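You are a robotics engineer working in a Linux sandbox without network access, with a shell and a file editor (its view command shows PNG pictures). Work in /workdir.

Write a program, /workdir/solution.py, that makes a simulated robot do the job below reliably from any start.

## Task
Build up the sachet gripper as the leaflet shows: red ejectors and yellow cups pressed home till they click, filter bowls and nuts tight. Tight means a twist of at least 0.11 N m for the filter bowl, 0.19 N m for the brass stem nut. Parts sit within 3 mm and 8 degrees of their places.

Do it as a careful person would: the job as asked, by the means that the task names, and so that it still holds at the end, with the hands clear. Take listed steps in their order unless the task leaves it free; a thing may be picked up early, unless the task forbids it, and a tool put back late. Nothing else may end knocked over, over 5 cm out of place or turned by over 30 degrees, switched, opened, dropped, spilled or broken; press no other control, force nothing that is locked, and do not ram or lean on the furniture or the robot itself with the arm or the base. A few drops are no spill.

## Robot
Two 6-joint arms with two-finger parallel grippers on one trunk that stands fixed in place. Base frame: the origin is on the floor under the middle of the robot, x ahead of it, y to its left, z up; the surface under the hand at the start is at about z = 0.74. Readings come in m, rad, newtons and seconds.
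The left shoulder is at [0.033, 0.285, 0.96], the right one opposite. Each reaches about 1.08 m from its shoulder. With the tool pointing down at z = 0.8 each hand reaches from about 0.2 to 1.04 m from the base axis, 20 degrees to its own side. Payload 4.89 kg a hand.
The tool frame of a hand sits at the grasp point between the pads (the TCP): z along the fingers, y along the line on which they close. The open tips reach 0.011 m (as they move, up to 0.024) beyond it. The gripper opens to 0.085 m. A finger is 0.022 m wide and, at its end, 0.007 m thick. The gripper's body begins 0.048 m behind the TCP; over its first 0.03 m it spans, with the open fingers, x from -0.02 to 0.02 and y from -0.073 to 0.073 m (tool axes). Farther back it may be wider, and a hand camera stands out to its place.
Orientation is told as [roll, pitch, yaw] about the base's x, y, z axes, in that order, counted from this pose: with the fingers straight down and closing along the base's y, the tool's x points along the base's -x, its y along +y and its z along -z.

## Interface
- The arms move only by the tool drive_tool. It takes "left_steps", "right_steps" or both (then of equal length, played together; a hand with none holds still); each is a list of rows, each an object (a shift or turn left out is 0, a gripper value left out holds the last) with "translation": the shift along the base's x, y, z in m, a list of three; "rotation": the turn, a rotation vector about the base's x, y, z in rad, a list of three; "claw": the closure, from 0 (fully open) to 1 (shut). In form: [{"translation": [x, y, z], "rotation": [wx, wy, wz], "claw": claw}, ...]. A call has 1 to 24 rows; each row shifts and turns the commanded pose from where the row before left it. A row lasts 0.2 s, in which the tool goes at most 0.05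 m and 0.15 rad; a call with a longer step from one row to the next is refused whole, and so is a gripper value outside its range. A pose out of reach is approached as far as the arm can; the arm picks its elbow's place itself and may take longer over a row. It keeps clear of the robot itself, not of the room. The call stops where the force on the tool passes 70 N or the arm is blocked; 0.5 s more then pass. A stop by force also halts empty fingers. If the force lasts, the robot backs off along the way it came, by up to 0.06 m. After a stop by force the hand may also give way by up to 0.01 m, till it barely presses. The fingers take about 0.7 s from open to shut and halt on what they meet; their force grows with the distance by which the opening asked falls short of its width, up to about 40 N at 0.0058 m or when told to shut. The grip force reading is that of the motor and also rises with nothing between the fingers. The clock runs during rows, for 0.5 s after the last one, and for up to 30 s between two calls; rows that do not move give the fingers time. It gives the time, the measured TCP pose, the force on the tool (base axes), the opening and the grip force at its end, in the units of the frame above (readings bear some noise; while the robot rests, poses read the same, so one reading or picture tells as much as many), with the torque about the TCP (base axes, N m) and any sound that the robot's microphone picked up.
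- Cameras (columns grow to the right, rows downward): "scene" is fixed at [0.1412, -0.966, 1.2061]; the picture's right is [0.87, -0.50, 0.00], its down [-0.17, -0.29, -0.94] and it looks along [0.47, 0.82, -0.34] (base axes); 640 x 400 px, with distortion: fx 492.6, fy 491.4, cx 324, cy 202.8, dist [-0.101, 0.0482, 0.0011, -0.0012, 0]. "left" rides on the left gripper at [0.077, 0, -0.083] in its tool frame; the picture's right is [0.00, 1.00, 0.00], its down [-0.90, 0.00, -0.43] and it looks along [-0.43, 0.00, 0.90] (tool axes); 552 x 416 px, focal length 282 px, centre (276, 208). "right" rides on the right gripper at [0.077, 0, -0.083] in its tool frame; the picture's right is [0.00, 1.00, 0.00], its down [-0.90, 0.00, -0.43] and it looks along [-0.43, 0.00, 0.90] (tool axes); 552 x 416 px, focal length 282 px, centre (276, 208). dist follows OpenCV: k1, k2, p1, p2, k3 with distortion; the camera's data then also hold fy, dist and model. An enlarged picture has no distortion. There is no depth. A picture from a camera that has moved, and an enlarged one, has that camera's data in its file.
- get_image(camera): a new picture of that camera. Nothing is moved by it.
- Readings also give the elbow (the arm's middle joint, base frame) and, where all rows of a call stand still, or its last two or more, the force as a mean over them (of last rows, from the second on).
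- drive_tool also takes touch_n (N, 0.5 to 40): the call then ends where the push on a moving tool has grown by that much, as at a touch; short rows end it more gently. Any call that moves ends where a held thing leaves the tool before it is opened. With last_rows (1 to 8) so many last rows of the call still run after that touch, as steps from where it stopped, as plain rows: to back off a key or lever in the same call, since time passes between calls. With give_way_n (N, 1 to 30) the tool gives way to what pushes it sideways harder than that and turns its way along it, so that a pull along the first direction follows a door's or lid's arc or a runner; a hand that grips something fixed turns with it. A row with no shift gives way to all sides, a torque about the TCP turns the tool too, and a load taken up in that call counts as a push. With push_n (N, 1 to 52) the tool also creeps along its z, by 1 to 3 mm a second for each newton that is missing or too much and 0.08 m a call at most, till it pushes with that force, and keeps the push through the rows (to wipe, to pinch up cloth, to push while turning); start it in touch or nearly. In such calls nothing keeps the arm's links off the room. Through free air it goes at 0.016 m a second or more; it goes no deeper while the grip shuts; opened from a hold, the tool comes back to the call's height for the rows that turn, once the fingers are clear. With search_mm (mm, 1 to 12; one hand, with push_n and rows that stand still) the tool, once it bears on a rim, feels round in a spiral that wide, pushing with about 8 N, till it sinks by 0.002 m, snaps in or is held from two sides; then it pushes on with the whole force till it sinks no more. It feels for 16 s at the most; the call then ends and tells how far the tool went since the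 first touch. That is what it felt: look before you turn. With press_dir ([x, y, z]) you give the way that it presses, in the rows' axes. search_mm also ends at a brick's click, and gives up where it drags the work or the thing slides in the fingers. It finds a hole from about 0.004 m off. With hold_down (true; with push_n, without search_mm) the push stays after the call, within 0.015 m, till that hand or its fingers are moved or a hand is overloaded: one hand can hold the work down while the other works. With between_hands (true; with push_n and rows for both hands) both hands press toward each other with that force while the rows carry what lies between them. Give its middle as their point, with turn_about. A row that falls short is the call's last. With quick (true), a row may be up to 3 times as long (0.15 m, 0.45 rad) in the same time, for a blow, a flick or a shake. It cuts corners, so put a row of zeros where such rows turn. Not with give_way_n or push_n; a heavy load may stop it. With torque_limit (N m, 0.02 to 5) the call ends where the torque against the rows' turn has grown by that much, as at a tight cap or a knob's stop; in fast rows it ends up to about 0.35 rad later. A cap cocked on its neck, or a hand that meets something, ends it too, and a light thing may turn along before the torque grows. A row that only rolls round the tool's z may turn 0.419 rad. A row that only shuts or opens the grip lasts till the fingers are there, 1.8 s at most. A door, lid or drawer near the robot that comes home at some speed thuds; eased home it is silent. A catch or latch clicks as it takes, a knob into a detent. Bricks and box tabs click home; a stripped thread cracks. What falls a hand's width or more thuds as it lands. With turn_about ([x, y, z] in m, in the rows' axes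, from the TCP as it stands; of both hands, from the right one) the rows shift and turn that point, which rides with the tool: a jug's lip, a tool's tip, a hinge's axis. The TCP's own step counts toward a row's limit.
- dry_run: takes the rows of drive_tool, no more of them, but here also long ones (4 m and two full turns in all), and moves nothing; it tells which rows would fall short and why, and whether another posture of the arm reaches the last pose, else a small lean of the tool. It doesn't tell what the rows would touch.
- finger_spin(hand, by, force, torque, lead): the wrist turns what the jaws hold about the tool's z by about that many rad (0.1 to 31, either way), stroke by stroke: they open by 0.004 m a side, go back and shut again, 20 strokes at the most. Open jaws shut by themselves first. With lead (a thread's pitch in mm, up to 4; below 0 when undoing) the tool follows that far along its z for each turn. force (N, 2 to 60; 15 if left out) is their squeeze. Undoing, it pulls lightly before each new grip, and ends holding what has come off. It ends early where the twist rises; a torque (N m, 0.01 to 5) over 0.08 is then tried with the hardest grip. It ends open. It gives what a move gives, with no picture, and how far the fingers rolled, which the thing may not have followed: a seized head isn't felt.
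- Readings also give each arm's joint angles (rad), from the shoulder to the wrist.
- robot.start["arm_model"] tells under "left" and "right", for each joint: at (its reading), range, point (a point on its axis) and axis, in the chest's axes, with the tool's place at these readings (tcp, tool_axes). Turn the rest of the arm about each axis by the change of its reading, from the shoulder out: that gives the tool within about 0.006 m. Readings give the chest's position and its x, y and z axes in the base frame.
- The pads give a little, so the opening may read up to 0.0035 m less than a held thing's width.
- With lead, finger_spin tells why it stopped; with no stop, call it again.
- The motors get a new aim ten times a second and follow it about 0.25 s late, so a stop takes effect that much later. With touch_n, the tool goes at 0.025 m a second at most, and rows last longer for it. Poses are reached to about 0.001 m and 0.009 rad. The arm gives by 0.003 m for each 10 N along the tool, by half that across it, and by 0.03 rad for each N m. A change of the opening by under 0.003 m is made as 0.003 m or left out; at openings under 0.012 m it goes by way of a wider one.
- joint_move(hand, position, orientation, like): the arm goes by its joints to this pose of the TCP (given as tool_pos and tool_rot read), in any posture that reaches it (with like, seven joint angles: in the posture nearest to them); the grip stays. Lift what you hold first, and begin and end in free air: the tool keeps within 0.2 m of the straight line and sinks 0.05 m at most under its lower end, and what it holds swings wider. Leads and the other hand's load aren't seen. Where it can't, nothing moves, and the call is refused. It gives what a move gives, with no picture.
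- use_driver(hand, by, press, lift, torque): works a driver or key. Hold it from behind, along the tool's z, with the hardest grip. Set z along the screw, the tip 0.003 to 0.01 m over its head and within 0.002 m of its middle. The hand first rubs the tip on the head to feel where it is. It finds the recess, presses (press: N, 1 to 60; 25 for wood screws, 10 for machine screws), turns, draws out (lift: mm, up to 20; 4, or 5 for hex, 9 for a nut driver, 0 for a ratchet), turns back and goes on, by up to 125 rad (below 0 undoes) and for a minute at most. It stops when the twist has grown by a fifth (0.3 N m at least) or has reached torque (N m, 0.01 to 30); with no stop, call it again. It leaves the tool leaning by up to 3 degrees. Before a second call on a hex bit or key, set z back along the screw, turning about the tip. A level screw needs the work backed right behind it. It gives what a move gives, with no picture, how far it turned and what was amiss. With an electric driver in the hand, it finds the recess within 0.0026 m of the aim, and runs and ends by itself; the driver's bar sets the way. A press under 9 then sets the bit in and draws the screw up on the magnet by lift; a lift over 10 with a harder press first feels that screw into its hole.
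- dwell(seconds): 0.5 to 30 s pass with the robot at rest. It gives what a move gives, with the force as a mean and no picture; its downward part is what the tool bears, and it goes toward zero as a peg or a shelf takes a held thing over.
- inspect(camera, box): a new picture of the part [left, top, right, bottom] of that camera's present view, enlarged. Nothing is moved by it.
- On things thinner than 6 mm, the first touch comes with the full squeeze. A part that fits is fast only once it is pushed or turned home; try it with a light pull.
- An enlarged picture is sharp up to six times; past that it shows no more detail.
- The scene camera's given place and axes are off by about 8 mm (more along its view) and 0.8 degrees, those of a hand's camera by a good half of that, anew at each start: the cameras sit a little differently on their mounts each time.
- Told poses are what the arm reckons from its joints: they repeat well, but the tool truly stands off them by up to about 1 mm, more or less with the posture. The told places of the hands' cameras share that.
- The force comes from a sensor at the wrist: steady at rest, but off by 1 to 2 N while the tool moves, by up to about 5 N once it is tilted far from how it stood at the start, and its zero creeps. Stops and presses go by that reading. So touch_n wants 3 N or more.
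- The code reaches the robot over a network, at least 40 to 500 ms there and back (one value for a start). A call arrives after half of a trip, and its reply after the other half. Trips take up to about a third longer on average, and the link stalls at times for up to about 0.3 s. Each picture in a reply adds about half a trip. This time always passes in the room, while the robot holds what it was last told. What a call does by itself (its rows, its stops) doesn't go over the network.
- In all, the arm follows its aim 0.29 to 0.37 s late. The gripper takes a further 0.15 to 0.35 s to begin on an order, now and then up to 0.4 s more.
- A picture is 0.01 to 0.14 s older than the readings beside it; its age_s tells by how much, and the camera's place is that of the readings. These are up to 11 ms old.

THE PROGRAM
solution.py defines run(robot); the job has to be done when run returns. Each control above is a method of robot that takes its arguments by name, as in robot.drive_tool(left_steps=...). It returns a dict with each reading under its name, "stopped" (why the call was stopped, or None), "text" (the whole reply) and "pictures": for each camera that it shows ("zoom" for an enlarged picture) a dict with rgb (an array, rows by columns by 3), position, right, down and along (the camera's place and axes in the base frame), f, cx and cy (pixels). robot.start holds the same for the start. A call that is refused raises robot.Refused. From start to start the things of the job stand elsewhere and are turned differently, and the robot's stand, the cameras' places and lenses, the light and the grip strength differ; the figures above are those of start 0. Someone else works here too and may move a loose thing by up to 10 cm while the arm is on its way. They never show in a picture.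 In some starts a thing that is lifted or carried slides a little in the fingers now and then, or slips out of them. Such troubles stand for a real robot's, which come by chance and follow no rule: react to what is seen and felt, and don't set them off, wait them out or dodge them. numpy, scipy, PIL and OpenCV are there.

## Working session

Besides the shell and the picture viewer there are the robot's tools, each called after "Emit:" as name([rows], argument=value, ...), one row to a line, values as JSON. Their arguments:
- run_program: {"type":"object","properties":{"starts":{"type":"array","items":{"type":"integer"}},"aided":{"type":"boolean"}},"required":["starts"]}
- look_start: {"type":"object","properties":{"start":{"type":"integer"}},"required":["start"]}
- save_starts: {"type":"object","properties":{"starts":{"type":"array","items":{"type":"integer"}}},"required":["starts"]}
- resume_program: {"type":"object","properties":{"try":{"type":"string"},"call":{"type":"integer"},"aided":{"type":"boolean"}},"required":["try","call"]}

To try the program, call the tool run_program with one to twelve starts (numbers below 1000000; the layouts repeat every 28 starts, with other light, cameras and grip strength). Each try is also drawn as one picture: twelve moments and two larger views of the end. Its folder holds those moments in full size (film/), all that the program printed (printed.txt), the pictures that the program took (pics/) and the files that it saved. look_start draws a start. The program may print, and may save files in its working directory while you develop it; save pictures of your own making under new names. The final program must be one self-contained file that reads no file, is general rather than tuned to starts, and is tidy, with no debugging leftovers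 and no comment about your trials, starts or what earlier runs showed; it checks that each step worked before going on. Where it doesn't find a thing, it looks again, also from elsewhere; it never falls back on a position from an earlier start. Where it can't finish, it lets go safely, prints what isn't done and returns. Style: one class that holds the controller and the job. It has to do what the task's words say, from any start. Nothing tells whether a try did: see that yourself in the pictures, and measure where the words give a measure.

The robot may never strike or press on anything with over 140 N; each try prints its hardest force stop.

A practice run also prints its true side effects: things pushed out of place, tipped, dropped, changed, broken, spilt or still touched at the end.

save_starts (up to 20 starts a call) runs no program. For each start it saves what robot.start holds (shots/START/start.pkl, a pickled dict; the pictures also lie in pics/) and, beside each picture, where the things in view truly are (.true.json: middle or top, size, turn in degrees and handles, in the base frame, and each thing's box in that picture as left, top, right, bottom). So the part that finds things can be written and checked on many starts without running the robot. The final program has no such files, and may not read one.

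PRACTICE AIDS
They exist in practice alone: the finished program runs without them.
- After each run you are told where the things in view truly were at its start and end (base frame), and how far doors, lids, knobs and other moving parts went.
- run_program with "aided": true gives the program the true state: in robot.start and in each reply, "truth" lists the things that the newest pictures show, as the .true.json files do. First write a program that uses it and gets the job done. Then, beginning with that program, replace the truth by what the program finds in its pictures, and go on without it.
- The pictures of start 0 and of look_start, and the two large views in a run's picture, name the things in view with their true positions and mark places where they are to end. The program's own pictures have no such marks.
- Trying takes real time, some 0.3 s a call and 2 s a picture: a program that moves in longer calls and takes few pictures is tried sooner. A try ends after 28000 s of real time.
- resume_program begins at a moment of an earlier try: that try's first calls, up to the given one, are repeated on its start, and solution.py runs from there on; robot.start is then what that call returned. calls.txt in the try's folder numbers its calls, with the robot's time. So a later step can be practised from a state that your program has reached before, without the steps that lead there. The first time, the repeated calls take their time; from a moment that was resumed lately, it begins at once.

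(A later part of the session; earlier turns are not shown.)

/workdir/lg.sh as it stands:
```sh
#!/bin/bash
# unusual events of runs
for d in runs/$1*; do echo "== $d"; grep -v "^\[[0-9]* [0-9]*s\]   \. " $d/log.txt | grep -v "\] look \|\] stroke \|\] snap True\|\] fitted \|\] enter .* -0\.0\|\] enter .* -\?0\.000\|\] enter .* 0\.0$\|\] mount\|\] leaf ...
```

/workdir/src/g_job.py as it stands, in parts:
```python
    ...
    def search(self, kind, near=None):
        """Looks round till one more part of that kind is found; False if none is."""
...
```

```bash
cd /workdir; cat src/a_head.py src/b_motion.py dev.py
```

```text
"""Builds up the sachet gripper with two arms and their hand cameras.

The order is the leaflet's: ejectors, filter elements, filter bowls, spacer
sleeves, backing plate, stem nuts, cups.  A part that has fallen, or that can
only be taken with a leaning hand, is first stood on a free spot of the bench.
Lengths are in m, angles in rad.
"""
from collections import Counter, namedtuple
from contextlib import suppress
from functools import lru_cache
from itertools import permutations, product
from types import SimpleNamespace

import cv2
import numpy as np
from scipy import ndimage
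from scipy.optimize import least_squares, minimize
from scipy.spatial import ConvexHull, KDTree
from scipy.spatial.transform import Rotation

BENCH = 0.74
BENCH_TINT = np.array([0.9, 1.0, 0.97], np.float32)
CELL = 0.004                            # the map of the bench
CELLS = np.stack(np.meshgrid(np.arange(0.1, 1.04, CELL), np.arange(-0.9, 0.7, CELL)), -1)
DECK = BENCH + 0.055                    # top of the manifold block
PITCH, ROW = 0.085, 0.042               # between stations, between rows
MARKS = np.array([(x, k * PITCH, z) for k in (-1, 0, 1)        # bosses and holes
                  for x, z in ((ROW, 0.005), (0, -0.0005))])
PLATE_REST = 0.012                      # height of the rests on which the plate waits

CLEAR = DECK + 0.09                     # what travels stays above this height
HOVER = CLEAR + 0.03
OPEN, PAD = 0.085, 0.011                # widest gap, half a finger's width
REACH = (0.27, 0.86)                    # easy range from an arm's first axis
LENS = np.array([0.077, 0.0, -0.083])   # the hand camera in the tool frame, and its axes
LENS_AXES = np.array([[0, -0.9028, -0.43], [1, 0, 0], [0, -0.43, 0.9028]])
WRIST = 2.85                            # roll used to either side
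LEAN = (-0.58, 0.99)                    # the tool's pitch, camera low and high: a quarter turn
PITCHES = (0.0, -0.2, 0.2, -0.4, 0.4, 0.7, *LEAN)
DOWN = np.diag([-1.0, 1.0, -1.0])
UP = np.array([0.0, 0.0, 1.0])
SIDE = {"left": 1.0, "right": -1.0}
HUES = {"red": (2, 17), "orange": (26, 10), "brass": (45, 10), "yellow": (67, 17),
        "green": (146, 17), "blue": (210, 17)}                 # middle and width, in degrees

# A thing is a stack of layers, the most telling first.  With a (half) length it is a
# slab and its radius is half its width.
# grip: the fingertips above its foot; row: where it goes on the block;
# entry, rest, seat: its foot above the deck where it meets its counterpart, where it
# stops under a light push, and when it is home; lead, torque: of its thread.
Layer = namedtuple("Layer", "colour radius low high")
Kind = namedtuple("Kind", "name radius height layers length grip row entry rest seat lead torque",
                  defaults=[0.0] * 8)
BLOCK = Kind("block", 0.06, 0.022, (), 0.11)
PEDESTAL = Kind("pedestal", 0.035, 0.033, (), 0.055)
FLANGE = Kind("flange", 0.05, 0.006, (), 0.072)
BOSS = Kind("boss", 0.01, 0.01, ())
STEM = Kind("stem", 0.005, 0.06, (Layer("white", 0.005, 0, 0.06),))
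EJECTOR = Kind("ejector", 0.008, 0.036,
               (Layer("red", 0.008, 0.016, 0.036), Layer("brass", 0.0055, 0, 0.016)),
               grip=0.021, row=0, entry=0.0, rest=-0.004, seat=-0.016)
FILTER = Kind("filter element", 0.006, 0.036, (Layer("white", 0.006, 0, 0.036),),
              grip=0.018, row=1, entry=0.01, rest=0.0, seat=0.0)
BOWL = Kind("filter bowl", 0.0145, 0.05,
            (Layer("blue", 0.0145, 0.038, 0.05), Layer("clear", 0.014, 0, 0.038)),
            grip=0.033, row=1, entry=0.036, rest=0.006, seat=0.0, lead=0.002, torque=0.22)
SLEEVE = Kind("spacer sleeve", 0.01, 0.022, (Layer("orange", 0.01, 0, 0.022),),
              grip=0.006, row=-1, entry=0.06, rest=0.0, seat=0.0)
PLATE = Kind("backing plate", 0.017, 0.008, (Layer("green", 0.017, 0, 0.008),), 0.108,
             grip=0.0, row=-1, entry=0.06, rest=0.022, seat=0.022)
NUT = Kind("stem nut", 0.013, 0.014,
           (Layer("brass", 0.013, 0.003, 0.014), Layer("brass", 0.009, 0, 0.003)),
           grip=0.0045, row=-1, entry=0.06, rest=0.039, seat=0.03, lead=0.0015, torque=0.33)
CUP = Kind("cup", 0.014, 0.03,
           (Layer("yellow", 0.014, 0, 0.018), Layer("white", 0.0125, 0.018, 0.03)),
           grip=0.004, row=-1, entry=0.06, rest=0.058, seat=0.046)
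STEPS = (EJECTOR, FILTER, BOWL, SLEEVE, PLATE, NUT, CUP)


class SachetGripperJob:
    """The controller and the job."""

    class GiveUp(Exception):
        """The job cannot be finished."""

    class Dropped(Exception):
        """The load has left the fingers."""

    def __init__(self, robot):
        self.robot = robot
        self.state = dict(robot.start)
        chest = np.array(robot.start["chest position"])
        self.pivot = {hand: chest + robot.start["arm_model"][hand]["point"][0] for hand in SIDE}
        self.mount = {hand: np.zeros(7) for hand in SIDE}   # shift, turn, focal error
        self.pitch = {hand: 0.0 for hand in SIDE}
        self.tint = {}
        self.sites = {}         # hand -> the block's x, y, yaw as that hand sees it
        self.leaflet = np.zeros((0, 2))                     # points along its foot
        self.bare = np.zeros(CELLS.shape[:2], bool)         # where the bench has been seen
        self.loose = []
        self.done = []          # (kind, station)
        self.misses = Counter()     # (hand, kind, station) -> failed tries
        self.active = None
        self.load = None

    # ---------------------------------------------------------------- geometry

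    @staticmethod
    def turn(yaw, pitch=0.0):
        """The rotation that pitches about y and then yaws about z."""
        cy, sy, cp, sp = np.cos(yaw), np.sin(yaw), np.cos(pitch), np.sin(pitch)
        return np.array([[cy * cp, -sy, cy * sp], [sy * cp, cy, sy * sp], [-sp, 0, cp]])

    @staticmethod
    def wrap(angle, period=2 * np.pi):
        return (angle + period / 2) % period - period / 2

    @staticmethod
    def prism(radius, low, high, length=0.0):
        """The corners of a cylinder or, given a length, of a slab with cut corners."""
        if length:
            rim = [(i * x, j * y) for x, y in ((length - 0.008, radius), (length, radius - 0.008))
                   for i in (1, -1) for j in (1, -1)]
        else:
            angle = np.linspace(0, 2 * np.pi, 40, endpoint=False)
            rim = radius * np.c_[np.cos(angle), np.sin(angle)]
        return np.vstack([np.c_[rim, np.full(len(rim), level)] for level in (low, high)])

    @staticmethod
    def thing(kind, foot, axes=np.eye(3), doubt=False):
        """doubt: how it lies is not known yet; tried: the grasps that failed on it."""
        return SimpleNamespace(kind=kind, foot=np.array(foot, float), axes=axes, doubt=doubt,
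                               examined=False, sure=0.0, worth=0.0, tried=[])

    def body(self, thing):
        kind = thing.kind
        return self.prism(kind.radius, 0, kind.height, kind.length) @ thing.axes.T + thing.foot

    @staticmethod
    def middle(thing):
        return thing.foot + thing.axes[:, 2] * thing.kind.height / 2

    @staticmethod
    def upright(thing):
        return thing.axes[2, 2] > 0.999

    def site(self, hand):
        return self.sites.get(hand, next(iter(self.sites.values())))

    def on_block(self, site, points):
        """Block coordinates (origin on the deck's middle) to base coordinates."""
        return np.asarray(points) @ self.turn(site[2]).T + [site[0], site[1], DECK]

    def in_block(self, site, points):
        return (np.asarray(points)[..., :2] - site[:2]) @ self.turn(site[2])[:2, :2]

    def block_distance(self, hand, points):
        outside = np.abs(self.in_block(self.site(hand), points)) - [BLOCK.radius, BLOCK.length]
        return np.linalg.norm(np.maximum(outside, 0), axis=-1)

    def mounted(self, hand, kind, place):
        site = self.site(hand)
        return self.thing(kind, self.on_block(site, place), self.turn(site[2] + np.pi / 2))

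    def station(self, hand, kind, index):
        """A part as it is to end."""
        return self.mounted(hand, kind, [kind.row * ROW, index * PITCH, kind.seat])

    def fixtures(self, hand):
        """The block first, then what it stands on and all that is fitted to it."""
        places = [(BLOCK, [0, 0, -BLOCK.height])]
        places += [(kind, [0, 0, BENCH - DECK]) for kind in (PEDESTAL, FLANGE)]
        places += [(kind, [x, index * PITCH, 0])
                   for kind, x in ((STEM, -ROW), (BOSS, ROW)) for index in (-1, 0, 1)]
        return ([self.mounted(hand, *place) for place in places]
                + [self.station(hand, *entry) for entry in self.done])

    # ------------------------------------------------------------------ motion

    def tcp(self, hand):
        return np.array(self.state[hand + "_tool_pos"], float)

    def axes(self, hand):
        return Rotation.from_euler("xyz", self.state[hand + "_tool_rot"]).as_matrix() @ DOWN

    def gap(self, hand):
        return self.state[hand + "_finger_gap"]

    @staticmethod
    def tip(gap):
        """How far the fingertips reach beyond the TCP; they swing on an arc."""
        return np.sqrt(0.0575 ** 2 - (gap / 2 - 0.0055) ** 2) - 0.033

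    def heading(self, hand, point, pitch=0.0, yaw=0.0):
        """The tool's yaw at that point with the wrist in the middle of its range."""
        dx, dy, _ = point + 0.242 * self.turn(yaw, pitch)[:, 2] - self.pivot[hand]
        return np.arctan2(dy, dx) + SIDE[hand] * np.arcsin(min(0.134 / np.hypot(dx, dy), 1))

    def yaw(self, hand):
        """The tool's yaw, counted on past half a turn as the wrist is wound."""
        joints = self.state[hand + "_joint angles"]
        wound = SIDE[hand] * (joints[6] - joints[0])
        return wound + self.wrap(self.state[hand + "_tool_rot"][2] - wound)

    def wrist(self, hand, point, pitch=0.0, yaw=0.0):
        """Where the forearm ends at that pose; None if the arm cannot take it with ease."""
        back = self.turn(yaw, pitch)[:, 2]
        ahead, aside, _ = self.turn(self.heading(hand, point, pitch, yaw)).T
        link = np.cross(aside, back)
        wrist = point + 0.242 * back - 0.1 * link / np.linalg.norm(link)
        out, up = (wrist - self.pivot[hand]) @ ahead, wrist[2] - self.pivot[hand][2]
        free = wrist[2] > BENCH + 0.12 and (pitch == 0 or wrist[0] > 0.24)    # of bench and trunk
        return wrist if free and out > 0.13 and np.hypot(out, up) < 0.803 else None

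    def within_reach(self, hand, point):
        """The nearest point for looking that is easy to reach and short of the leaflet."""
        point = np.array(point, float)
        beside = np.abs(self.leaflet[:, 1] - point[1]) < 0.08
        point[0] = min(point[0], self.leaflet[beside, 0].min(initial=9) - 0.02)
        arm = (point - self.pivot[hand]) * [1, 1, 0]
        length = np.linalg.norm(arm)
        return point + arm * (np.clip(length, *REACH) / length - 1)

    def nearer_hand(self, point):
        return min(SIDE, key=lambda hand: np.linalg.norm(point - self.pivot[hand])
                   + 0.15 * (hand != self.active))

    def drive(self, hand, rows, **options):
        """Plays rows, watching the load; returns why they were stopped, or None."""
        for first in range(0, len(rows), 24):
            reply = self.robot.drive_tool(**{hand + "_steps": rows[first:first + 24]}, **options)
            self.state.update(reply)
            if self.load is not None and self.load.hand == hand:
                self.load.clicked |= "snap" in reply["text"]
                if self.gap(hand) < self.load.width - 0.003:
                    raise self.Dropped
            if reply["stopped"]:
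                break
        return reply["stopped"]

    @staticmethod
    def claw(gap):
        return {"claw": float(np.clip(1 - gap / OPEN, 0, 1))}

    def move(self, hand, *points, yaw=None, pitch=None, gap=None, step=0.048, **options):
        """Straight lines through the points; the tool turns on the last of them."""
        at, axes = self.tcp(hand), self.axes(hand)
        begin = np.array([self.yaw(hand), self.state[hand + "_tool_rot"][1]])
        self.pitch[hand] = self.pitch[hand] if pitch is None else pitch
        swing = np.array([begin[0] if yaw is None else yaw, self.pitch[hand]]) - begin
        rows = []
        for number, point in enumerate(points, 1):
            last = number == len(points)
            count = int(max(1, np.ceil(np.linalg.norm(point - at) / step),
                            last * np.ceil(np.linalg.norm(swing) / 0.135)))
            for k in range(1, count + 1):
                aim = self.turn(*(begin + last * swing * k / count)) @ DOWN
                rows.append({"translation": ((point - at) / count).tolist(),
                             "rotation": Rotation.from_matrix(aim @ axes.T).as_rotvec().tolist()})
                axes = aim
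            rows += [] if last else [{}]
            at = np.asarray(point, float)
        if gap is not None:
            rows[-count].update(self.claw(gap))
        return self.drive(hand, rows, **options)

    def roll(self, hand, angle, step, before=(), **options):
        count = int(np.ceil(abs(angle) / step))
        return self.drive(hand, [*before] + [{"rotation": [0, 0, angle / count]}] * count,
                          **options)

    def travel(self, hand, point, yaw=None, pitch=0.0, gap=None):
        """Goes to a point over the top of everything; True if the tool got there.

        The other arm makes way first.  A strong lean is taken up and given up on the spot.
        """
        if self.active not in (None, hand):
            self.park(self.active)
        self.active = hand
        point = np.asarray(point, float)
        yaw = self.yaw(hand) if yaw is None else yaw
        middle = self.heading(hand, point, pitch, yaw)
        yaw = np.clip(yaw, middle - WRIST, middle + WRIST)
        level = min(point[2], HOVER + 0.035)
        if self.tcp(hand)[2] < level - 0.012:
            self.move(hand, np.r_[self.tcp(hand)[:2], level])
        if abs(self.pitch[hand]) > 0.45:
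            self.move(hand, self.tcp(hand), pitch=0.0)
        if abs(pitch) > 0.45:
            self.move(hand, point, yaw=yaw, pitch=0.0, gap=gap)
        for _ in range(2):
            self.move(hand, point, yaw=yaw, pitch=pitch, gap=gap)
            askew = Rotation.from_matrix(self.axes(hand).T @ self.turn(yaw, pitch) @ DOWN)
            if np.linalg.norm(self.tcp(hand) - point) < 0.006 and askew.magnitude() < 0.04:
                return True
        return False

    def park(self, hand):
        self.active = hand
        self.travel(hand, [0.4, 0.6 * SIDE[hand], 1.05], 0.8 * SIDE[hand])
        self.active = None


# ---- practice-only tracing ----
import pickle, time, traceback
np.set_printoptions(precision=4, suppress=True, linewidth=200)
class Spy:
    def __init__(s, robot, say):
        s.r = robot; s.start = robot.start; s.Refused = robot.Refused; s.say = say; s.n = 0
    def __getattr__(s, name):
        def f(**k):
            r = getattr(s.r, name)(**k); s.n += 1
            if 'time' in r:
                h = 'left' if 'left_steps' in k or k.get('hand') == 'left' else 'right'
                o = {a: b for a, b in k.items() if not a.endswith('_steps')}
                extra = [l for l in r['text'].split('\n') if not l.startswith(('time', 'left_', 'right_', 'chest', 'left joints', 'right joints'))]
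                s.say(f"  . {h[0]} n={len(k.get(h+'_steps',[]))} {o or ''} p={r[h+'_tool_pos']} r={r[h+'_tool_rot']} F={r[h+'_wrist_force']} Mz={r[h+'_moment'][2]} g={r[h+'_finger_gap']}/{r[h+'_gripper_force']} {'; '.join(extra)[:230]}")
            return r
        return f
class Dev(SachetGripperJob):
    def __init__(s, robot):
        s.out = open('log.txt', 'w'); s.saved = []; s.t0 = time.time()
        super().__init__(Spy(robot, s.say))
    def say(s, t):
        s.out.write(f"[{s.robot.n} {s.state['time']:.0f}s] {t}\n"); s.out.flush()
    def view(s, hand, picture):
        v = super().view(hand, picture); v.id = None
        if picture is not s.robot.start['pictures'][hand] or s.robot.n == 0:
            v.id = len(s.saved)
            s.saved.append(dict(hand=hand, n=s.robot.n, png=cv2.imencode('.jpg', picture['rgb'], [1, 97])[1], pic={k: x for k, x in picture.items() if k != 'rgb'},
                                tcp=v.tcp, axes=v.axes, gap=v.gap, done=[(STEPS.index(k), i) for k, i in s.done], tags=[],
                                loose=[dict(vars(p), kind=STEPS.index(p.kind), tried=[]) for p in s.loose]))
        return v
    def trace(s, tag, *a):
        if tag == 'candidate': return
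        def show(x):
            if isinstance(x, SimpleNamespace):
                if hasattr(x, 'rgb'): return f'v{x.id}'
                return '{' + ' '.join(f"{k}={v.name if k=='kind' else np.round(v,4) if isinstance(v,(float,np.ndarray)) else v}" for k, v in vars(x).items()
                                      if k in ('kind', 'foot', 'quality', 'cover', 'spill', 'shown', 'sure', 'cost', 'room', 'yaw', 'pitch', 'gap', 'lean', 'doubt')) + '}'
            return str(np.round(x, 4) if isinstance(x, float) else x)
        if a and isinstance(a[0], SimpleNamespace) and hasattr(a[0], 'rgb') and a[0].id is not None:
            o = a[1]
            s.saved[a[0].id]['tags'].append(dict(tag=tag, kind=STEPS.index(o.kind), foot=o.foot.copy(), axes=o.axes.copy(), rest=a[2:]))
        s.say(tag + ' ' + ' '.join(show(x) for x in a))
    def survey(s):
        super().survey()
        s.say('loose ' + '; '.join(f"{p.kind.name[:9]} {p.foot[:2].round(3)} {p.sure:.2f}" for p in s.loose))
        s.say(f'leaflet {s.leaflet[[0,-1]].ravel() if len(s.leaflet) else None}')
def run(robot):
    j = Dev(robot)
    try: TEST(j)
    except Exception: j.say(traceback.format_exc()); print('CRASH')
    j.say(f'real {time.time()-j.t0:.0f}')
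    pickle.dump(dict(views=j.saved, mount=j.mount, tint=j.tint, sites=j.sites, leaflet=j.leaflet, bare=j.bare), open('views.pkl', 'wb'))
    print('done', len(j.done))
def TEST(j): j.run()
```

```bash
cd /workdir; cat src/g_job.py
```

```text
    # ------------------------------------------------------- taking and carrying

    def look_at(self, hand, part):
        """Checks a part in a close picture and, if it stands, measures it again."""
        view = self.close_up(hand, self.body(part))
        if self.upright(part) and abs(self.pitch[hand]) < 0.45:
            seen = self.measure(view, part, self.hidden(view, part.foot[2]))
            self.trace("look", view, seen, seen.foot - part.foot)
            if seen.quality > 0.5 and seen.cover > 0.3 and seen.shift < 0.005:
                part.foot, part.axes = seen.foot, seen.axes
                return True
        return part.examined and not self.is_gone(view, part)

    def close_on(self, hand, part, grasp):
        """Goes down to a part and shuts the fingers; True if they hold its width."""
        before = part.axes
        if not (self.travel(hand, np.r_[grasp.ready[:2], max(HOVER, grasp.ready[2])],
                            grasp.yaw, grasp.pitch, grasp.gap)
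                and not self.move(hand, grasp.ready, touch_n=8) and self.look_at(hand, part)):
            return False
        aim = part.foot + grasp.offset
        yaw = grasp.yaw + Rotation.from_matrix(part.axes @ before.T).as_rotvec()[2]
        touched = self.move(hand, aim, yaw=yaw, step=0.01, touch_n=6)
        if np.linalg.norm(self.tcp(hand) - aim) > (0.002 if touched else 0.004):
            return False
        if touched:
            self.move(hand, self.tcp(hand) - 0.0015 * self.axes(hand)[:, 2])
        self.drive(hand, [self.claw(0)])
        if abs(self.gap(hand) - grasp.width) < 0.003:
            return True
        self.drive(hand, [self.claw(grasp.gap)])
        return False

    def pick(self, hand, part, grasp):
        """Looks at a part from above and takes it in the fingers; False if that failed."""
        self.travel(hand, self.within_reach(hand, np.r_[part.foot[:2], HOVER + 0.01]), grasp.yaw,
                    gap=OPEN)
        part.worth = 0.0
        self.note(self.photograph(hand))
        part.doubt |= part.worth == 0 and not part.examined
        if part.doubt or not any(other is part for other in self.loose):
            return False
        grasp = self.plan_grasp(hand, part)
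        self.trace("grasp", hand, part, grasp)
        if grasp is None:
            return False
        if not self.close_on(hand, part, grasp):
            self.withdraw(hand)
            part.doubt = True
            part.tried.append(grasp)
            return False
        self.forget(part)
        at, axes = self.tcp(hand), self.axes(hand)
        foot = (part.foot - at) @ axes - [0, (self.middle(part) - at) @ axes[:, 1], 0]
        hangs = foot[2] if grasp.lean is None else np.linalg.norm(self.body(part) - at, axis=1).max()
        self.load = SimpleNamespace(hand=hand, kind=part.kind, foot=foot, axes=axes.T @ part.axes,
                                    width=self.gap(hand), lean=grasp.lean, level=CLEAR + hangs,
                                    clicked=False)
        shift = self.way_out(hand, part)
        if shift.any():
            self.move(hand, at + 0.002 * UP, at + 0.002 * UP + shift, step=0.005, touch_n=10)
        return True

    def lift(self):
        """Raises the load, off the block with no more than a light pull; False if it holds fast."""
        hand = self.load.hand
        gently = {"touch_n": 15} if self.height() > -0.02 else {}
        return not self.move(hand, np.r_[self.tcp(hand)[:2], self.load.level], step=0.03, **gently)

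    def way_out(self, hand, part):
        """The shift that brings a part, and the fingers on it, out from under the block's edge."""
        pads = np.array(list(product((-PAD, PAD), (-1, 1), self.tip(0) - np.array([0, 0.03]))))
        pads[:, 1] *= self.gap(hand) / 2 + 0.008
        points = np.vstack([self.shell(part), pads @ self.axes(hand).T + self.tcp(hand)])
        points = points[points[:, 2] < DECK - 0.005]
        if self.block_distance(hand, points).min(initial=1) > 0.004:
            return np.zeros(3)
        others = KDTree(self.shell(self.fixtures(hand)[1], *self.loose)[:, :2])
        shifts = [length * self.turn(angle)[:, 0] for length in np.arange(0.005, 0.1, 0.005)
                  for angle in np.arange(16) * np.pi / 8]
        return min((shift for shift in shifts
                    if self.block_distance(hand, points + shift).min() > 0.005),
                   key=lambda shift: np.linalg.norm(shift) + 10 * sum(
                       max(0.003 - others.query((points + share * shift)[:, :2])[0].min(), 0)
                       for share in (0.5, 1)), default=np.zeros(3))

    def carried(self):
        """The load's foot."""
        return self.tcp(self.load.hand) + self.axes(self.load.hand) @ self.load.foot

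    def hand_for(self, foot, yaw):
        """The TCP that puts the load's foot there, at the tool's present pitch."""
        return foot - self.turn(yaw, self.pitch[self.load.hand]) @ DOWN @ self.load.foot

    def bring(self, foot, yaw, **options):
        return self.move(self.load.hand, self.hand_for(foot, yaw), yaw=yaw, **options)

    def carry(self, foot, yaw, pitch=0.0):
        """Takes the load to above a place; True if it got there."""
        point = foot - self.turn(yaw, pitch) @ DOWN @ self.load.foot
        return self.travel(self.load.hand, np.r_[point[:2], self.load.level], yaw, pitch)

    def let_go(self):
        load, self.load = self.load, None
        self.drive(load.hand, [self.claw(load.width + 0.01)])
        self.withdraw(load.hand)

    def leave(self, part):
        """Lets go of the load about where that part is, to have a good look at it later."""
        self.let_go()
        part.doubt, part.sure = True, 1.0
        self.loose.append(part)

    def withdraw(self, hand):
        """Backs out from under whatever of the block may be overhead, then rises."""
        at, along = self.tcp(hand), self.axes(hand)[:, 2]
        if self.pitch[hand] and at[2] < DECK + 0.025 and self.block_distance(hand, at) < 0.05:
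            self.move(hand, at + along * (DECK + 0.025 - at[2]) / along[2], step=0.03)
        if at[2] < HOVER:
            self.move(hand, np.r_[self.tcp(hand)[:2], HOVER])

    def set_down(self, index):
        """Puts the load on a free spot of the bench, the better way up, to be taken afresh."""
        load = self.load
        pitch = load.lean or 0.0
        part, yaw = self.plan_rest(index, pitch)
        self.trace("rest", part, yaw, pitch)
        self.carry(part.foot, yaw, pitch)
        self.bring(part.foot + 0.008 * UP, yaw, touch_n=6)
        self.bring(part.foot - 0.005 * UP, yaw, step=0.002, touch_n=3.5)
        part.foot[:2] = self.carried()[:2]
        self.let_go()
        part = self.righted(part)
        part.sure, part.examined = 1.0, part.kind is PLATE
        self.loose.append(part)

    # ------------------------------------------------------------------ fitting

    def height(self):
        """The load's foot above the deck."""
        return self.carried()[2] - DECK

    def press(self, force, rows, **options):
        self.drive(self.load.hand, [{}] * rows, push_n=force, **options)

    def enter(self, place, yaw):
        """Lowers the load into or onto its counterpart, feeling for the way where it bears."""
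        kind = self.load.kind
        snaps = kind.rest > kind.seat and not kind.lead
        above = np.r_[place[:2], DECK + kind.entry + 0.005]
        if self.bring(above, yaw, touch_n=5):
            return False
        if np.linalg.norm(self.carried()[:2] - place[:2]) > 0.0005:
            self.bring(above, yaw)
        # What stays a little high after feeling round has slid down in the fingers.
        for width, leeway in zip((0, 3, 5), (-0.001, -0.001, 0.004) if snaps else (0.002, 0.006, 0.006)):
            if width:
                self.press(9, 3, search_mm=width)
                place = self.carried()
            self.bring(np.r_[place[:2], DECK + kind.rest - 0.004], yaw, step=0.005, touch_n=4)
            if snaps:
                self.press(12, 6)
            self.trace("enter", kind.name, round(self.height() - kind.rest, 4))
            if self.height() < kind.rest + leeway:
                return True
        return False

    def snap_home(self):
        for force in (27, 32, 38):
            if not self.load.clicked:
                self.press(force, 8)
        self.trace("snap", self.load.clicked, round(self.height() - self.load.kind.seat, 4))
        return self.load.clicked

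    def screw_home(self, place, begun=0.0):
        """Runs the load down its thread in long strokes, then tightens it slowly.

        begun is how far it is down already.  If it jams on the way or never gets tight,
        it is unscrewed again.
        """
        hand, kind = self.load.hand, self.load.kind
        width, grip = 2 * kind.radius, self.tcp(hand)[2] - self.carried()[2]
        free_run = (kind.rest - kind.seat) / kind.lead * 2 * np.pi
        top = self.heading(hand, place) + WRIST

        def stroke(yaw, angle, turned, gap, step=0.41, **options):
            """Grips afresh at that yaw and turns; gives how far, and whether the torque rose."""
            self.roll(hand, yaw - self.yaw(hand), 0.41, [self.claw(width + 0.008)])
            level = DECK + kind.rest - kind.lead * np.clip(turned, 0, free_run) / (2 * np.pi)
            square = Rotation.from_matrix(self.turn(yaw) @ DOWN @ self.axes(hand).T)
            self.drive(hand, [{"translation": (np.r_[place[:2], level + grip] - self.tcp(hand)).tolist(),
                               "rotation": square.as_rotvec().tolist()}, self.claw(gap)])
            stopped = self.roll(hand, -angle, step, **options)
            return turned + yaw - self.yaw(hand), "torque" in (stopped or "")

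        turned, tight = max(begun, 0) / kind.lead * 2 * np.pi, False
        for _ in range(int(free_run / (2 * WRIST)) + 5):
            pushing = {"push_n": 4} if turned == 0 else {}
            turned, seated = stroke(top, 2 * WRIST, turned, width - 0.0035, torque_limit=0.08, **pushing)
            self.trace("stroke", round(turned, 2), round(free_run, 2))
            if seated:
                turned, tight = stroke(min(self.yaw(hand) + 1.5, top), 1.4, turned, 0, 0.06,
                                       torque_limit=kind.torque)
                if tight:
                    break
        if tight and turned > free_run - 2 * np.pi:
            return True
        turned = min(turned, free_run)
        for _ in range(int(turned / (2 * WRIST)) + 2):
            turned, _ = stroke(top - 2 * WRIST, -2 * WRIST, turned, 0)
        return False

    def deliver(self, index):
        """Makes the load fast at its station or, failing that, puts it down for another try."""
        hand, kind = self.load.hand, self.load.kind
        goal = self.station(hand, kind, index)
        yaw = self.plan_fitting(goal) if self.load.lean is None else None
        if yaw is None:
            self.set_down(index)
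        elif (self.carry(goal.foot, yaw) and self.enter(goal.foot, yaw)
              and (self.screw_home(goal.foot) if kind.lead
                   else kind.rest == kind.seat or self.snap_home())):
            self.let_go()
            view = self.close_up(hand, self.body(goal))
            seen = self.measure(view, goal, self.fingers(view))
            self.trace("fitted", view, seen, seen.foot - goal.foot)
            if seen.cover > 0.35:
                self.done.append((kind, index))
            else:
                self.search(kind, goal.foot)
        else:
            self.misses[hand, kind, index] += 1
            if self.lift():
                self.set_down(index)
            else:
                self.leave(goal)

    # ------------------------------------------------------------------ the job

    def missing(self, kind):
        return [index for index in ((0,) if kind is PLATE else (-1, 0, 1))
                if (kind, index) not in self.done]

    def viewpoints(self, near):
        """Places and yaws to look from: round a point, under the block's edge, over the bench."""
        site = self.site("right")
        for yaw in () if near is None else (0.0, 2.1, -2.1):
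            yield np.r_[near[:2], 1.03], yaw
        sweep = [site[:2] + offset for offset in ((0.1, 0), (0.1, 0.3), (-0.18, 0.3), (-0.18, 0),
                                                  (-0.18, -0.35), (0.1, -0.35))]
        for spot in sweep:
            yield np.r_[spot, 1.05], 0.0
        for x, y in ((0.16, -0.14), (0, -0.25), (-0.18, -0.08), (-0.18, 0.08), (0, 0.25), (0.16, 0.14)):
            yield self.on_block(site, [x, y, HOVER - DECK]), site[2] + np.arctan2(-y / 2, -x)
        for yaw, spot in product((1.57, -1.57), sweep):
            yield np.r_[spot, 1.0], yaw

    def search(self, kind, near=None):
        """Looks round till one more part of that kind is found; False if none is."""
        rejected = [np.zeros(3)]
        for point, yaw in self.viewpoints(near):
            hand = self.nearer_hand(point)
            self.travel(hand, self.within_reach(hand, point), yaw, gap=OPEN)
            view = self.photograph(hand)
            self.note(view)
            guesses = [part for part in self.parts(kind) if part.doubt] + sorted(
                self.strays(view, kind), key=lambda part: -part.sure)
            self.trace("guesses", view.id, *guesses)
            for guess in guesses[:3]:
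                point = self.middle(guess)
                if np.linalg.norm((rejected - point)[:, :2], axis=1).min() > 0.015:
                    if self.examine(guess):
                        return True
                    rejected.append(point)
        return False

    def landed(self, part):
        """The open station at which a loose part stands, or None."""
        for index in self.missing(part.kind) if self.upright(part) and not part.doubt else ():
            if np.linalg.norm((self.station("right", part.kind, index).foot - part.foot)[:2]) < 0.003:
                return index
        return None

    def count_seated(self, kind):
        """Takes a part with no thread that was found right down on its seat as fitted."""
        for part in () if kind.lead else self.parts(kind):
            index = self.landed(part)
            if index is not None and part.foot[2] < DECK + kind.seat + 0.003:
                self.forget(part)
                self.done.append((kind, index))

    def finish_stuck(self, part):
        """A load that will not lift is screwed home if it has caught on its thread."""
        kind, index = part.kind, self.landed(part)
        if kind.lead and index is not None and self.screw_home(
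                self.station(self.load.hand, kind, index).foot, kind.rest - self.height()):
            self.let_go()
            self.done.append((kind, index))
        else:
            self.leave(part)

    def advance(self, kind):
        """One move toward having all parts of that kind fitted."""
        parts = self.parts(kind)[:len(self.missing(kind))]
        if not parts:
            if not (self.search(kind) or self.search(kind)):
                raise self.GiveUp(f"no further {kind.name} was found")
        elif parts[-1].doubt:
            self.examine(next(part for part in parts if part.doubt))
        else:
            part, index, hand, grasp = self.choose(parts, self.missing(kind))
            try:
                if grasp is None:
                    part.doubt = True
                elif self.pick(hand, part, grasp):
                    if self.lift():
                        self.deliver(index)
                    else:
                        self.finish_stuck(part)
            except self.Dropped:
                self.trace("dropped")
                near = self.carried()
                self.let_go()
                self.search(kind, near)
        self.count_seated(kind)

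    def retire(self):
        """Lowers what is still held till it bears, lets it go, and takes the arm away."""
        if self.load is not None:
            hand, sink = self.load.hand, self.carried()[2] - BENCH
            with suppress(self.Dropped):
                self.move(hand, self.tcp(hand) - sink * UP, touch_n=4)
            self.let_go()
        if self.active is not None:
            self.withdraw(self.active)
            self.park(self.active)

    def run(self):
        try:
            self.survey()
            for kind in STEPS:
                fruitless = 0
                while self.missing(kind):
                    count = len(self.done)
                    self.advance(kind)
                    fruitless = 0 if len(self.done) > count else fruitless + 1
                    if fruitless > 24:
                        raise self.GiveUp(f"a {kind.name} could not be fitted")
        except (self.GiveUp, self.robot.Refused) as reason:
            print(f"Stopped: {reason}. Not fitted:", ", ".join(
                f"{len(self.missing(kind))} x {kind.name}" for kind in STEPS if self.missing(kind)))
        with suppress(self.robot.Refused):
            self.retire()


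def run(robot):
    SachetGripperJob(robot).run()
```

```bash
cd /workdir; grep -il "crack" runs/*/log.txt | head; ./lg.sh 017_start145 170 | grep -v "TQ\|stroke" | tail -70
```

```text
== runs/017_start145
[72 119s] locate filter bowl 1.4463 0.7559 -1.0604
[78 133s] locate filter bowl 1.596 0.7423 -1.057
[78 133s] examined {kind=filter bowl foot=[ 0.5684 -0.0405  0.74  ] doubt=False sure=1.0} [0. 0. 1.]
[155 329s] {'name': 'filter bowl', 'centre': [0.72, -0.05, 0.82], 'size': [0.029, 0.029, 0.05], 'yaw': -42.0, 'tilt': 0, 'foot_top_z': [0.795, 0.845]}
[201 418s] grasp left {kind=spacer sleeve foot=[ 0.875  -0.0427  0.74  ] doubt=False sure=0.7617} {cost=3.4005 yaw=0.1745 pitch=-0.2 lean=-0.2 gap=0.038}
[207 433s] rest {kind=spacer sleeve foot=[0.82   0.0839 0.7401] doubt=False sure=0.0} -0.0 -0.2
[251 534s] dropped 
[256 542s] guesses 51 {kind=stem nut foot=[ 0.7347 -0.3079  0.74  ] doubt=True sure=1.0} {kind=stem nut foot=[ 0.7347 -0.3078  0.746 ] doubt=True sure=0.7874}
[262 555s] locate stem nut 1.4829 0.8289 -0.997
[262 555s] examined {kind=stem nut foot=[ 0.7341 -0.3083  0.754 ] doubt=False sure=1.0} [-0.  0. -1.]
[336 750s] locate stem nut 1.6209 0.882 -0.9868
[336 750s] examined {kind=stem nut foot=[ 0.6348 -0.1828  0.74  ] doubt=False sure=1.0} [0. 0. 1.]
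[338 757s] grasp right {kind=stem nut foot=[ 0.6348 -0.1828  0.74  ] doubt=False sure=1.0} {cost=4.4017 yaw=1.2217 pitch=-0.2 lean=-0.2 gap=0.044}
[344 774s] rest {kind=stem nut foot=[ 0.628  -0.228   0.7401] doubt=False sure=0.0} 1.1781 -0.2
[357 805s] dropped 
[362 812s] guesses 67 {kind=stem nut foot=[ 0.6758 -0.3168  0.74  ] doubt=True sure=1.0} {kind=stem nut foot=[ 0.6739 -0.3158  0.746 ] doubt=True sure=0.7895}
[368 826s] locate stem nut 1.5667 0.8527 -0.9894
[368 826s] examined {kind=stem nut foot=[ 0.675  -0.3159  0.74  ] doubt=False sure=1.0} [0. 0. 1.]
[376 846s] dropped 
[381 855s] guesses 73 {kind=stem nut foot=[ 0.6646 -0.3532  0.74  ] doubt=True sure=0.8673} {kind=stem nut foot=[ 0.6632 -0.3524  0.746 ] doubt=True sure=0.9218}
[387 869s] locate stem nut 1.4266 0.8002 -0.9785
[387 869s] examined {kind=stem nut foot=[ 0.6628 -0.3519  0.7585] doubt=False sure=1.0} [-0. -0. -1.]
[389 874s] grasp right {kind=stem nut foot=[ 0.6628 -0.3519  0.7585] doubt=False sure=1.0} {cost=11.1205 yaw=-1.5708 pitch=0.99 lean=-0.58 gap=0.044}
[399 899s] real 1132
```

```bash
cd /workdir; python3 - <<'E'
import re,glob,numpy as np
for f in sorted(glob.glob('runs/01[4-7]*/log.txt')):
    v=[]
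    for l in open(f):
        m=re.search(r'p=\[([^\]]*)\] r=\[([^\]]*)\] F=\[([^\]]*)\] Mz=(\S+) g=([\d.]+)/([\d.]+)',l)
        if m:
            p=eval(m[1]); r=eval(m[2])
            if p[2]>0.9 and abs(r[1])<0.05 and float(m[6])<3: v.append(float(m[4]))
    v=np.array(v)
    if len(v): print(f[5:18],len(v),v.mean().round(3),v.std().round(3),v.min(),v.max(), v[-15:].mean().round(3))
E
```

```text
014_start85/l 112 0.003 0.016 -0.03 0.04 -0.015
014_start87/l 109 0.006 0.016 -0.03 0.04 -0.001
014_start90/l 125 -0.001 0.013 -0.03 0.03 0.009
014_start91/l 205 -0.008 0.022 -0.07 0.03 -0.019
014_start94/l 111 0.0 0.012 -0.02 0.04 0.004
014_start97/l 131 -0.004 0.021 -0.05 0.04 -0.031
015_start112/ 202 -0.005 0.016 -0.04 0.04 -0.015
015_start113/ 443 -0.003 0.013 -0.04 0.04 -0.017
015_start114/ 302 0.007 0.017 -0.03 0.05 0.004
015_start115/ 242 0.011 0.016 -0.04 0.05 0.018
015_start116/ 300 0.007 0.015 -0.04 0.05 0.005
015_start117/ 267 0.004 0.013 -0.03 0.04 0.013
015_start118/ 284 0.01 0.012 -0.02 0.05 0.002
015_start119/ 245 0.013 0.011 -0.01 0.04 0.028
015_start120/ 203 -0.012 0.022 -0.05 0.05 -0.047
015_start121/ 270 0.0 0.012 -0.03 0.03 0.009
015_start122/ 262 -0.003 0.014 -0.04 0.03 0.003
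015_start123/ 236 0.01 0.015 -0.04 0.04 0.009
016_start140/ 123 0.012 0.012 -0.01 0.04 0.015
016_start141/ 122 -0.003 0.009 -0.04 0.02 -0.007
016_start143/ 124 -0.001 0.011 -0.03 0.02 -0.011
016_start144/ 123 -0.007 0.011 -0.03 0.02 -0.015
017_start145/ 114 -0.004 0.011 -0.03 0.03 -0.001
017_start146/ 70 0.006 0.012 -0.02 0.04 0.003
017_start147/ 76 0.008 0.021 -0.04 0.05 0.031
```

```bash
cd /workdir; awk -F'[][ ]' '($2>=244 && $2<=252)||($2>=336 && $2<=399)' runs/017_start145/log.txt | cut -c1-260
```

```text
[244 518s] grasp right {kind=stem nut foot=[ 0.8449 -0.2625  0.74  ] doubt=False sure=1.0} {cost=0.0006 yaw=-1.5708 pitch=0.0 lean=None gap=0.044}
[245 518s]   . r n=1  p=[0.8451, -0.2629, 0.916] r=[0.007, 0.0, -1.576] F=[-0.6, -0.1, -0.1] Mz=0.01 g=0.0435/0.1 
[246 521s]   . r n=3 {'touch_n': 8} p=[0.8447, -0.2624, 0.7893] r=[-0.002, 0.0, -1.576] F=[-0.5, 0.4, -0.5] Mz=0.01 g=0.0435/0.1 
[247 527s] look v50 {kind=stem nut foot=[ 0.8449 -0.2625  0.74  ] quality=1.0 shown=1 cover=0.9047 spill=0.0} [ 0.0001 -0.      0.    ]
[248 527s]   . r n=3 {'touch_n': 6} p=[0.8446, -0.2623, 0.7689] r=[-0.002, 0.0, -1.567] F=[-1.0, 0.5, 0.2] Mz=0.01 g=0.0435/0.0 
[249 529s]   . r n=1  p=[0.8446, -0.2623, 0.7687] r=[-0.002, 0.0, -1.567] F=[-0.4, 0.6, 0.2] Mz=0.0 g=0.025/33.0 
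[250 531s]   . r n=5  p=[0.8449, -0.2625, 0.9133] r=[-0.002, 0.0, -1.567] F=[-0.2, 0.4, -1.2] Mz=-0.02 g=0.0237/1.1 
[251 533s]   . r n=7  p=[0.8379, -0.2546, 0.914] r=[-0.002, 0.0, -1.569] F=[-0.7, 0.1, -0.4] Mz=0.0 g=0.0/23.6 heard: thud; stopped in row 1 (right hand): the held thing left the tool; the commanded pose is now the measured one
[251 534s] dropped 
[252 534s]   . r n=1  p=[0.8378, -0.2542, 0.9142] r=[-0.002, 0.0, -1.567] F=[-0.4, 0.2, 0.0] Mz=-0.01 g=0.0349/0.0 
[336 750s] locate stem nut 1.6209 0.882 -0.9868
[336 750s] examined {kind=stem nut foot=[ 0.6348 -0.1828  0.74  ] doubt=False sure=1.0} [0. 0. 1.]
[337 750s]   . r n=5  p=[0.6351, -0.1821, 0.9251] r=[0.002, 0.005, 1.223] F=[-0.6, 0.4, -0.9] Mz=0.01 g=0.0848/0.2 
[338 757s] grasp right {kind=stem nut foot=[ 0.6348 -0.1828  0.74  ] doubt=False sure=1.0} {cost=4.4017 yaw=1.2217 pitch=-0.2 lean=-0.2 gap=0.044}
[339 757s]   . r n=2  p=[0.6258, -0.2055, 0.9161] r=[-0.005, -0.201, 1.221] F=[-2.0, 0.7, 0.0] Mz=-0.06 g=0.0442/0.2 
[340 761s]   . r n=2 {'touch_n': 8} p=[0.626, -0.2065, 0.8286] r=[-0.005, -0.201, 1.221] F=[-1.2, -0.2, 0.3] Mz=-0.01 g=0.0442/0.2 
[341 765s] look v64 {kind=stem nut foot=[ 0.6346 -0.1824  0.74  ] quality=0.9828 shown=1 cover=0.908 spill=0.0} [-0.0002  0.0004  0.    ]
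[342 765s]   . r n=7 {'touch_n': 6} p=[0.6304, -0.194, 0.7672] r=[0.004, -0.197, 1.22] F=[-1.1, 0.1, 0.4] Mz=-0.02 g=0.0442/0.0 
[343 769s]   . r n=1  p=[0.6305, -0.194, 0.7672] r=[0.004, -0.199, 1.22] F=[-1.0, 0.1, 0.3] Mz=-0.02 g=0.0259/33.0 
[344 771s]   . r n=6  p=[0.6307, -0.194, 0.9219] r=[0.004, -0.197, 1.22] F=[-1.1, 0.0, -1.1] Mz=-0.04 g=0.0259/32.8 
[344 774s] rest {kind=stem nut foot=[ 0.628  -0.228   0.7401] doubt=False sure=0.0} 1.1781 -0.2
[345 774s]   . r n=1  p=[0.6232, -0.2393, 0.9221] r=[-0.002, -0.21, 1.183] F=[-1.0, 0.1, -0.8] Mz=-0.05 g=0.0259/33.1 
[346 776s]   . r n=4 {'touch_n': 6} p=[0.6226, -0.2391, 0.775] r=[-0.002, -0.201, 1.176] F=[-1.6, 0.0, -0.3] Mz=-0.02 g=0.0259/32.7 
[347 783s]   . r n=7 {'touch_n': 3.5} p=[0.6237, -0.2391, 0.7672] r=[0.005, -0.199, 1.177] F=[-1.8, -0.1, 0.8] Mz=-0.02 g=0.0259/33.1 stopped in row 7 (right hand): the force on the tool changed by as much as was asked; the commanded pose now lies on the row's
[348 785s]   . r n=1  p=[0.6237, -0.2391, 0.7672] r=[0.005, -0.199, 1.177] F=[-1.6, -0.2, 0.1] Mz=-0.01 g=0.0355/0.0 
[349 787s]   . r n=4  p=[0.6233, -0.2392, 0.9151] r=[-0.007, -0.194, 1.178] F=[-1.6, 0.3, -0.4] Mz=-0.05 g=0.0355/0.0 
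[350 788s]   . r n=2  p=[0.6283, -0.2274, 0.9249] r=[0.003, 0.0, 1.221] F=[-0.7, 0.1, -1.0] Mz=0.0 g=0.0851/0.0 
[351 790s] grasp right {kind=stem nut foot=[ 0.6288 -0.2276  0.74  ] doubt=False sure=1.0} {cost=0.0001 yaw=1.2217 pitch=0.0 lean=None gap=0.044}
[352 790s]   . r n=1  p=[0.6292, -0.2279, 0.9149] r=[0.003, 0.0, 1.221] F=[-1.1, 0.2, -0.8] Mz=0.0 g=0.0445/0.0 
[353 794s]   . r n=3 {'touch_n': 8} p=[0.6294, -0.2275, 0.7905] r=[-0.003, -0.002, 1.222] F=[-0.3, 0.2, 0.5] Mz=0.02 g=0.0445/0.0 
[354 799s] look v66 {kind=stem nut foot=[ 0.6282 -0.2279  0.74  ] quality=1.0 shown=1 cover=0.9058 spill=0.0} [-0.0006 -0.0003  0.    ]
[355 799s]   . r n=3 {'touch_n': 6} p=[0.6277, -0.2284, 0.7682] r=[-0.003, -0.002, 1.222] F=[-0.6, 0.0, 0.0] Mz=0.02 g=0.0445/0.2 
[356 802s]   . r n=1  p=[0.6278, -0.2283, 0.7681] r=[0.003, 0.0, 1.222] F=[-1.1, 0.5, 0.2] Mz=0.01 g=0.0256/32.7 
[357 803s]   . r n=5  p=[0.6279, -0.2283, 0.9131] r=[-0.007, -0.003, 1.222] F=[-0.8, 0.9, -0.4] Mz=-0.01 g=0.0/26.5 stopped in row 5 (right hand): the held thing left the tool; the commanded pose is now the measured one
[357 805s] dropped 
[358 805s]   . r n=1  p=[0.628, -0.2283, 0.9131] r=[-0.005, -0.002, 1.221] F=[-1.0, 1.0, -0.7] Mz=0.0 g=0.0358/0.1 
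[359 807s]   . r n=1  p=[0.6277, -0.2286, 0.9152] r=[-0.004, -0.002, 1.221] F=[-1.1, -0.3, -0.5] Mz=-0.03 g=0.0358/0.0 
[360 808s]   . r n=1  p=[0.6275, -0.2284, 0.9499] r=[0.003, 0.0, 1.222] F=[-0.5, -0.2, -0.9] Mz=0.0 g=0.0358/0.1 
[361 809s]   . r n=10  p=[0.6289, -0.2277, 1.0297] r=[0.0, -0.001, 0.004] F=[-1.1, 0.0, -1.0] Mz=-0.01 g=0.0848/0.0 
[362 812s] guesses 67 {kind=stem nut foot=[ 0.6758 -0.3168  0.74  ] doubt=True sure=1.0} {kind=stem nut foot=[ 0.6739 -0.3158  0.746 ] doubt=True sure=0.7895}
[363 812s]   . r n=15  p=[0.6977, -0.3733, 0.9464] r=[0.004, 0.002, 1.946] F=[-0.8, 0.8, -0.7] Mz=0.02 g=0.0848/0.1 
[365 818s]   . r n=15  p=[0.6149, -0.3127, 0.9448] r=[-0.007, -0.002, -0.051] F=[-0.7, 0.2, 0.1] Mz=0.0 g=0.0848/0.1 
[367 822s]   . r n=15  p=[0.704, -0.2634, 0.9445] r=[0.002, -0.002, -2.051] F=[-1.2, 0.3, 0.0] Mz=-0.02 g=0.0848/0.1 
[368 826s] locate stem nut 1.5667 0.8527 -0.9894
[368 826s] examined {kind=stem nut foot=[ 0.675  -0.3159  0.74  ] doubt=False sure=1.0} [0. 0. 1.]
[369 826s]   . r n=3  p=[0.6748, -0.3157, 0.9247] r=[0.0, 0.002, -2.443] F=[-0.9, 0.5, 0.2] Mz=0.0 g=0.0848/0.1 
[370 831s] grasp right {kind=stem nut foot=[ 0.675  -0.3159  0.74  ] doubt=False sure=1.0} {cost=0.0001 yaw=-2.4435 pitch=0.0 lean=None gap=0.044}
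[371 831s]   . r n=1  p=[0.6745, -0.3159, 0.9151] r=[0.0, 0.002, -2.443] F=[-0.6, 0.3, -0.4] Mz=0.01 g=0.0442/0.1 
[372 834s]   . r n=3 {'touch_n': 8} p=[0.6752, -0.3156, 0.7901] r=[0.0, 0.002, -2.443] F=[-1.0, 0.2, 0.3] Mz=0.01 g=0.0442/0.0 
[373 840s] look v72 {kind=stem nut foot=[ 0.675  -0.3158  0.74  ] quality=0.9917 shown=1 cover=0.9275 spill=0.0} [0.     0.0001 0.    ]
[374 840s]   . r n=3 {'touch_n': 6} p=[0.6754, -0.3163, 0.7685] r=[0.0, 0.002, -2.443] F=[-1.2, 0.8, 0.3] Mz=0.01 g=0.0442/0.0 
[375 842s]   . r n=1  p=[0.6755, -0.3164, 0.7687] r=[0.0, 0.002, -2.443] F=[-1.1, 0.9, 0.4] Mz=0.01 g=0.025/32.6 
[376 844s]   . r n=5  p=[0.6747, -0.3166, 0.9071] r=[0.004, -0.007, -2.443] F=[-0.9, 0.3, -0.3] Mz=-0.01 g=0.0/27.1 stopped in row 5 (right hand): the held thing left the tool; the commanded pose is now the measured one
[376 846s] dropped 
[377 846s]   . r n=1  p=[0.6748, -0.3166, 0.9072] r=[0.004, -0.007, -2.443] F=[-0.6, 0.4, -0.4] Mz=-0.01 g=0.0349/0.0 
[378 848s]   . r n=1  p=[0.6746, -0.3163, 0.9149] r=[-0.004, -0.002, -2.444] F=[-0.8, 0.0, -0.3] Mz=0.0 g=0.0349/0.1 
[379 849s]   . r n=1  p=[0.6745, -0.3165, 0.9505] r=[0.004, 0.005, -2.443] F=[-1.2, 0.4, 0.0] Mz=-0.02 g=0.0349/0.1 
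[380 850s]   . r n=19  p=[0.6743, -0.3163, 1.0299] r=[0.002, -0.005, -0.004] F=[-0.9, 0.3, -1.2] Mz=0.0 g=0.0848/0.0 
[381 855s] guesses 73 {kind=stem nut foot=[ 0.6646 -0.3532  0.74  ] doubt=True sure=0.8673} {kind=stem nut foot=[ 0.6632 -0.3524  0.746 ] doubt=True sure=0.9218}
[382 855s]   . r n=15  p=[0.6835, -0.4113, 0.9438] r=[-0.001, 0.007, 1.89] F=[-0.6, 1.0, -0.3] Mz=0.01 g=0.0848/0.0 
[384 860s]   . r n=15  p=[0.6055, -0.3466, 0.9458] r=[-0.005, -0.003, -0.11] F=[-0.3, 0.1, 0.4] Mz=0.0 g=0.0848/0.2 
[386 865s]   . r n=15  p=[0.6957, -0.3017, 0.9446] r=[0.0, -0.002, -2.112] F=[-1.7, 0.4, 0.3] Mz=0.01 g=0.0848/0.0 
[387 869s] locate stem nut 1.4266 0.8002 -0.9785
[387 869s] examined {kind=stem nut foot=[ 0.6628 -0.3519  0.7585] doubt=False sure=1.0} [-0. -0. -1.]
[388 869s]   . r n=5  p=[0.6627, -0.3515, 0.9254] r=[0.005, 0.003, -1.574] F=[-1.2, 0.2, 0.0] Mz=-0.01 g=0.0848/0.0 
[389 874s] grasp right {kind=stem nut foot=[ 0.6628 -0.3519  0.7585] doubt=False sure=1.0} {cost=11.1205 yaw=-1.5708 pitch=0.99 lean=-0.58 gap=0.044}
[390 874s]   . r n=2  p=[0.6627, -0.4425, 0.9144] r=[-0.002, -0.005, -1.567] F=[-0.7, -0.2, 0.0] Mz=0.0 g=0.0442/0.0 
[391 877s]   . r n=8  p=[0.6632, -0.4425, 0.9159] r=[-0.005, 0.991, -1.574] F=[-2.9, 1.3, 0.5] Mz=-0.33 g=0.0442/0.0 
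[392 880s]   . r n=3 {'touch_n': 8} p=[0.6628, -0.4423, 0.8183] r=[0.007, 0.993, -1.573] F=[-3.1, 1.8, 1.0] Mz=-0.35 g=0.0442/0.1 
[394 884s]   . r n=10 {'touch_n': 6} p=[0.6629, -0.369, 0.7734] r=[-0.002, 0.997, -1.571] F=[-3.1, 2.7, 4.1] Mz=-0.34 g=0.0442/0.3 stopped in row 10 (right hand): the force on the tool changed by as much as was asked; the commanded pose now lies on the row's l
[395 890s]   . r n=3  p=[0.6624, -0.3699, 0.9135] r=[-0.002, 0.981, -1.574] F=[-2.3, 1.4, 0.7] Mz=-0.27 g=0.0442/0.0 
[396 892s]   . r n=1  p=[0.6623, -0.3698, 0.9148] r=[0.0, 0.99, -1.571] F=[-3.0, 1.0, 1.0] Mz=-0.36 g=0.0442/0.0 
[397 893s]   . r n=1  p=[0.6621, -0.3698, 0.9505] r=[0.0, 0.988, -1.572] F=[-3.1, 0.8, 0.2] Mz=-0.34 g=0.0442/0.1 
[398 894s]   . r n=8  p=[0.6624, -0.3696, 0.951] r=[0.002, 0.0, -1.571] F=[-0.6, 0.8, -0.8] Mz=0.01 g=0.0442/0.0 
[399 896s]   . r n=8  p=[0.3997, -0.5999, 1.0495] r=[0.004, 0.0, -0.801] F=[-0.4, 0.3, 0.5] Mz=0.0 g=0.0442/0.1 
[399 899s] real 1132
```

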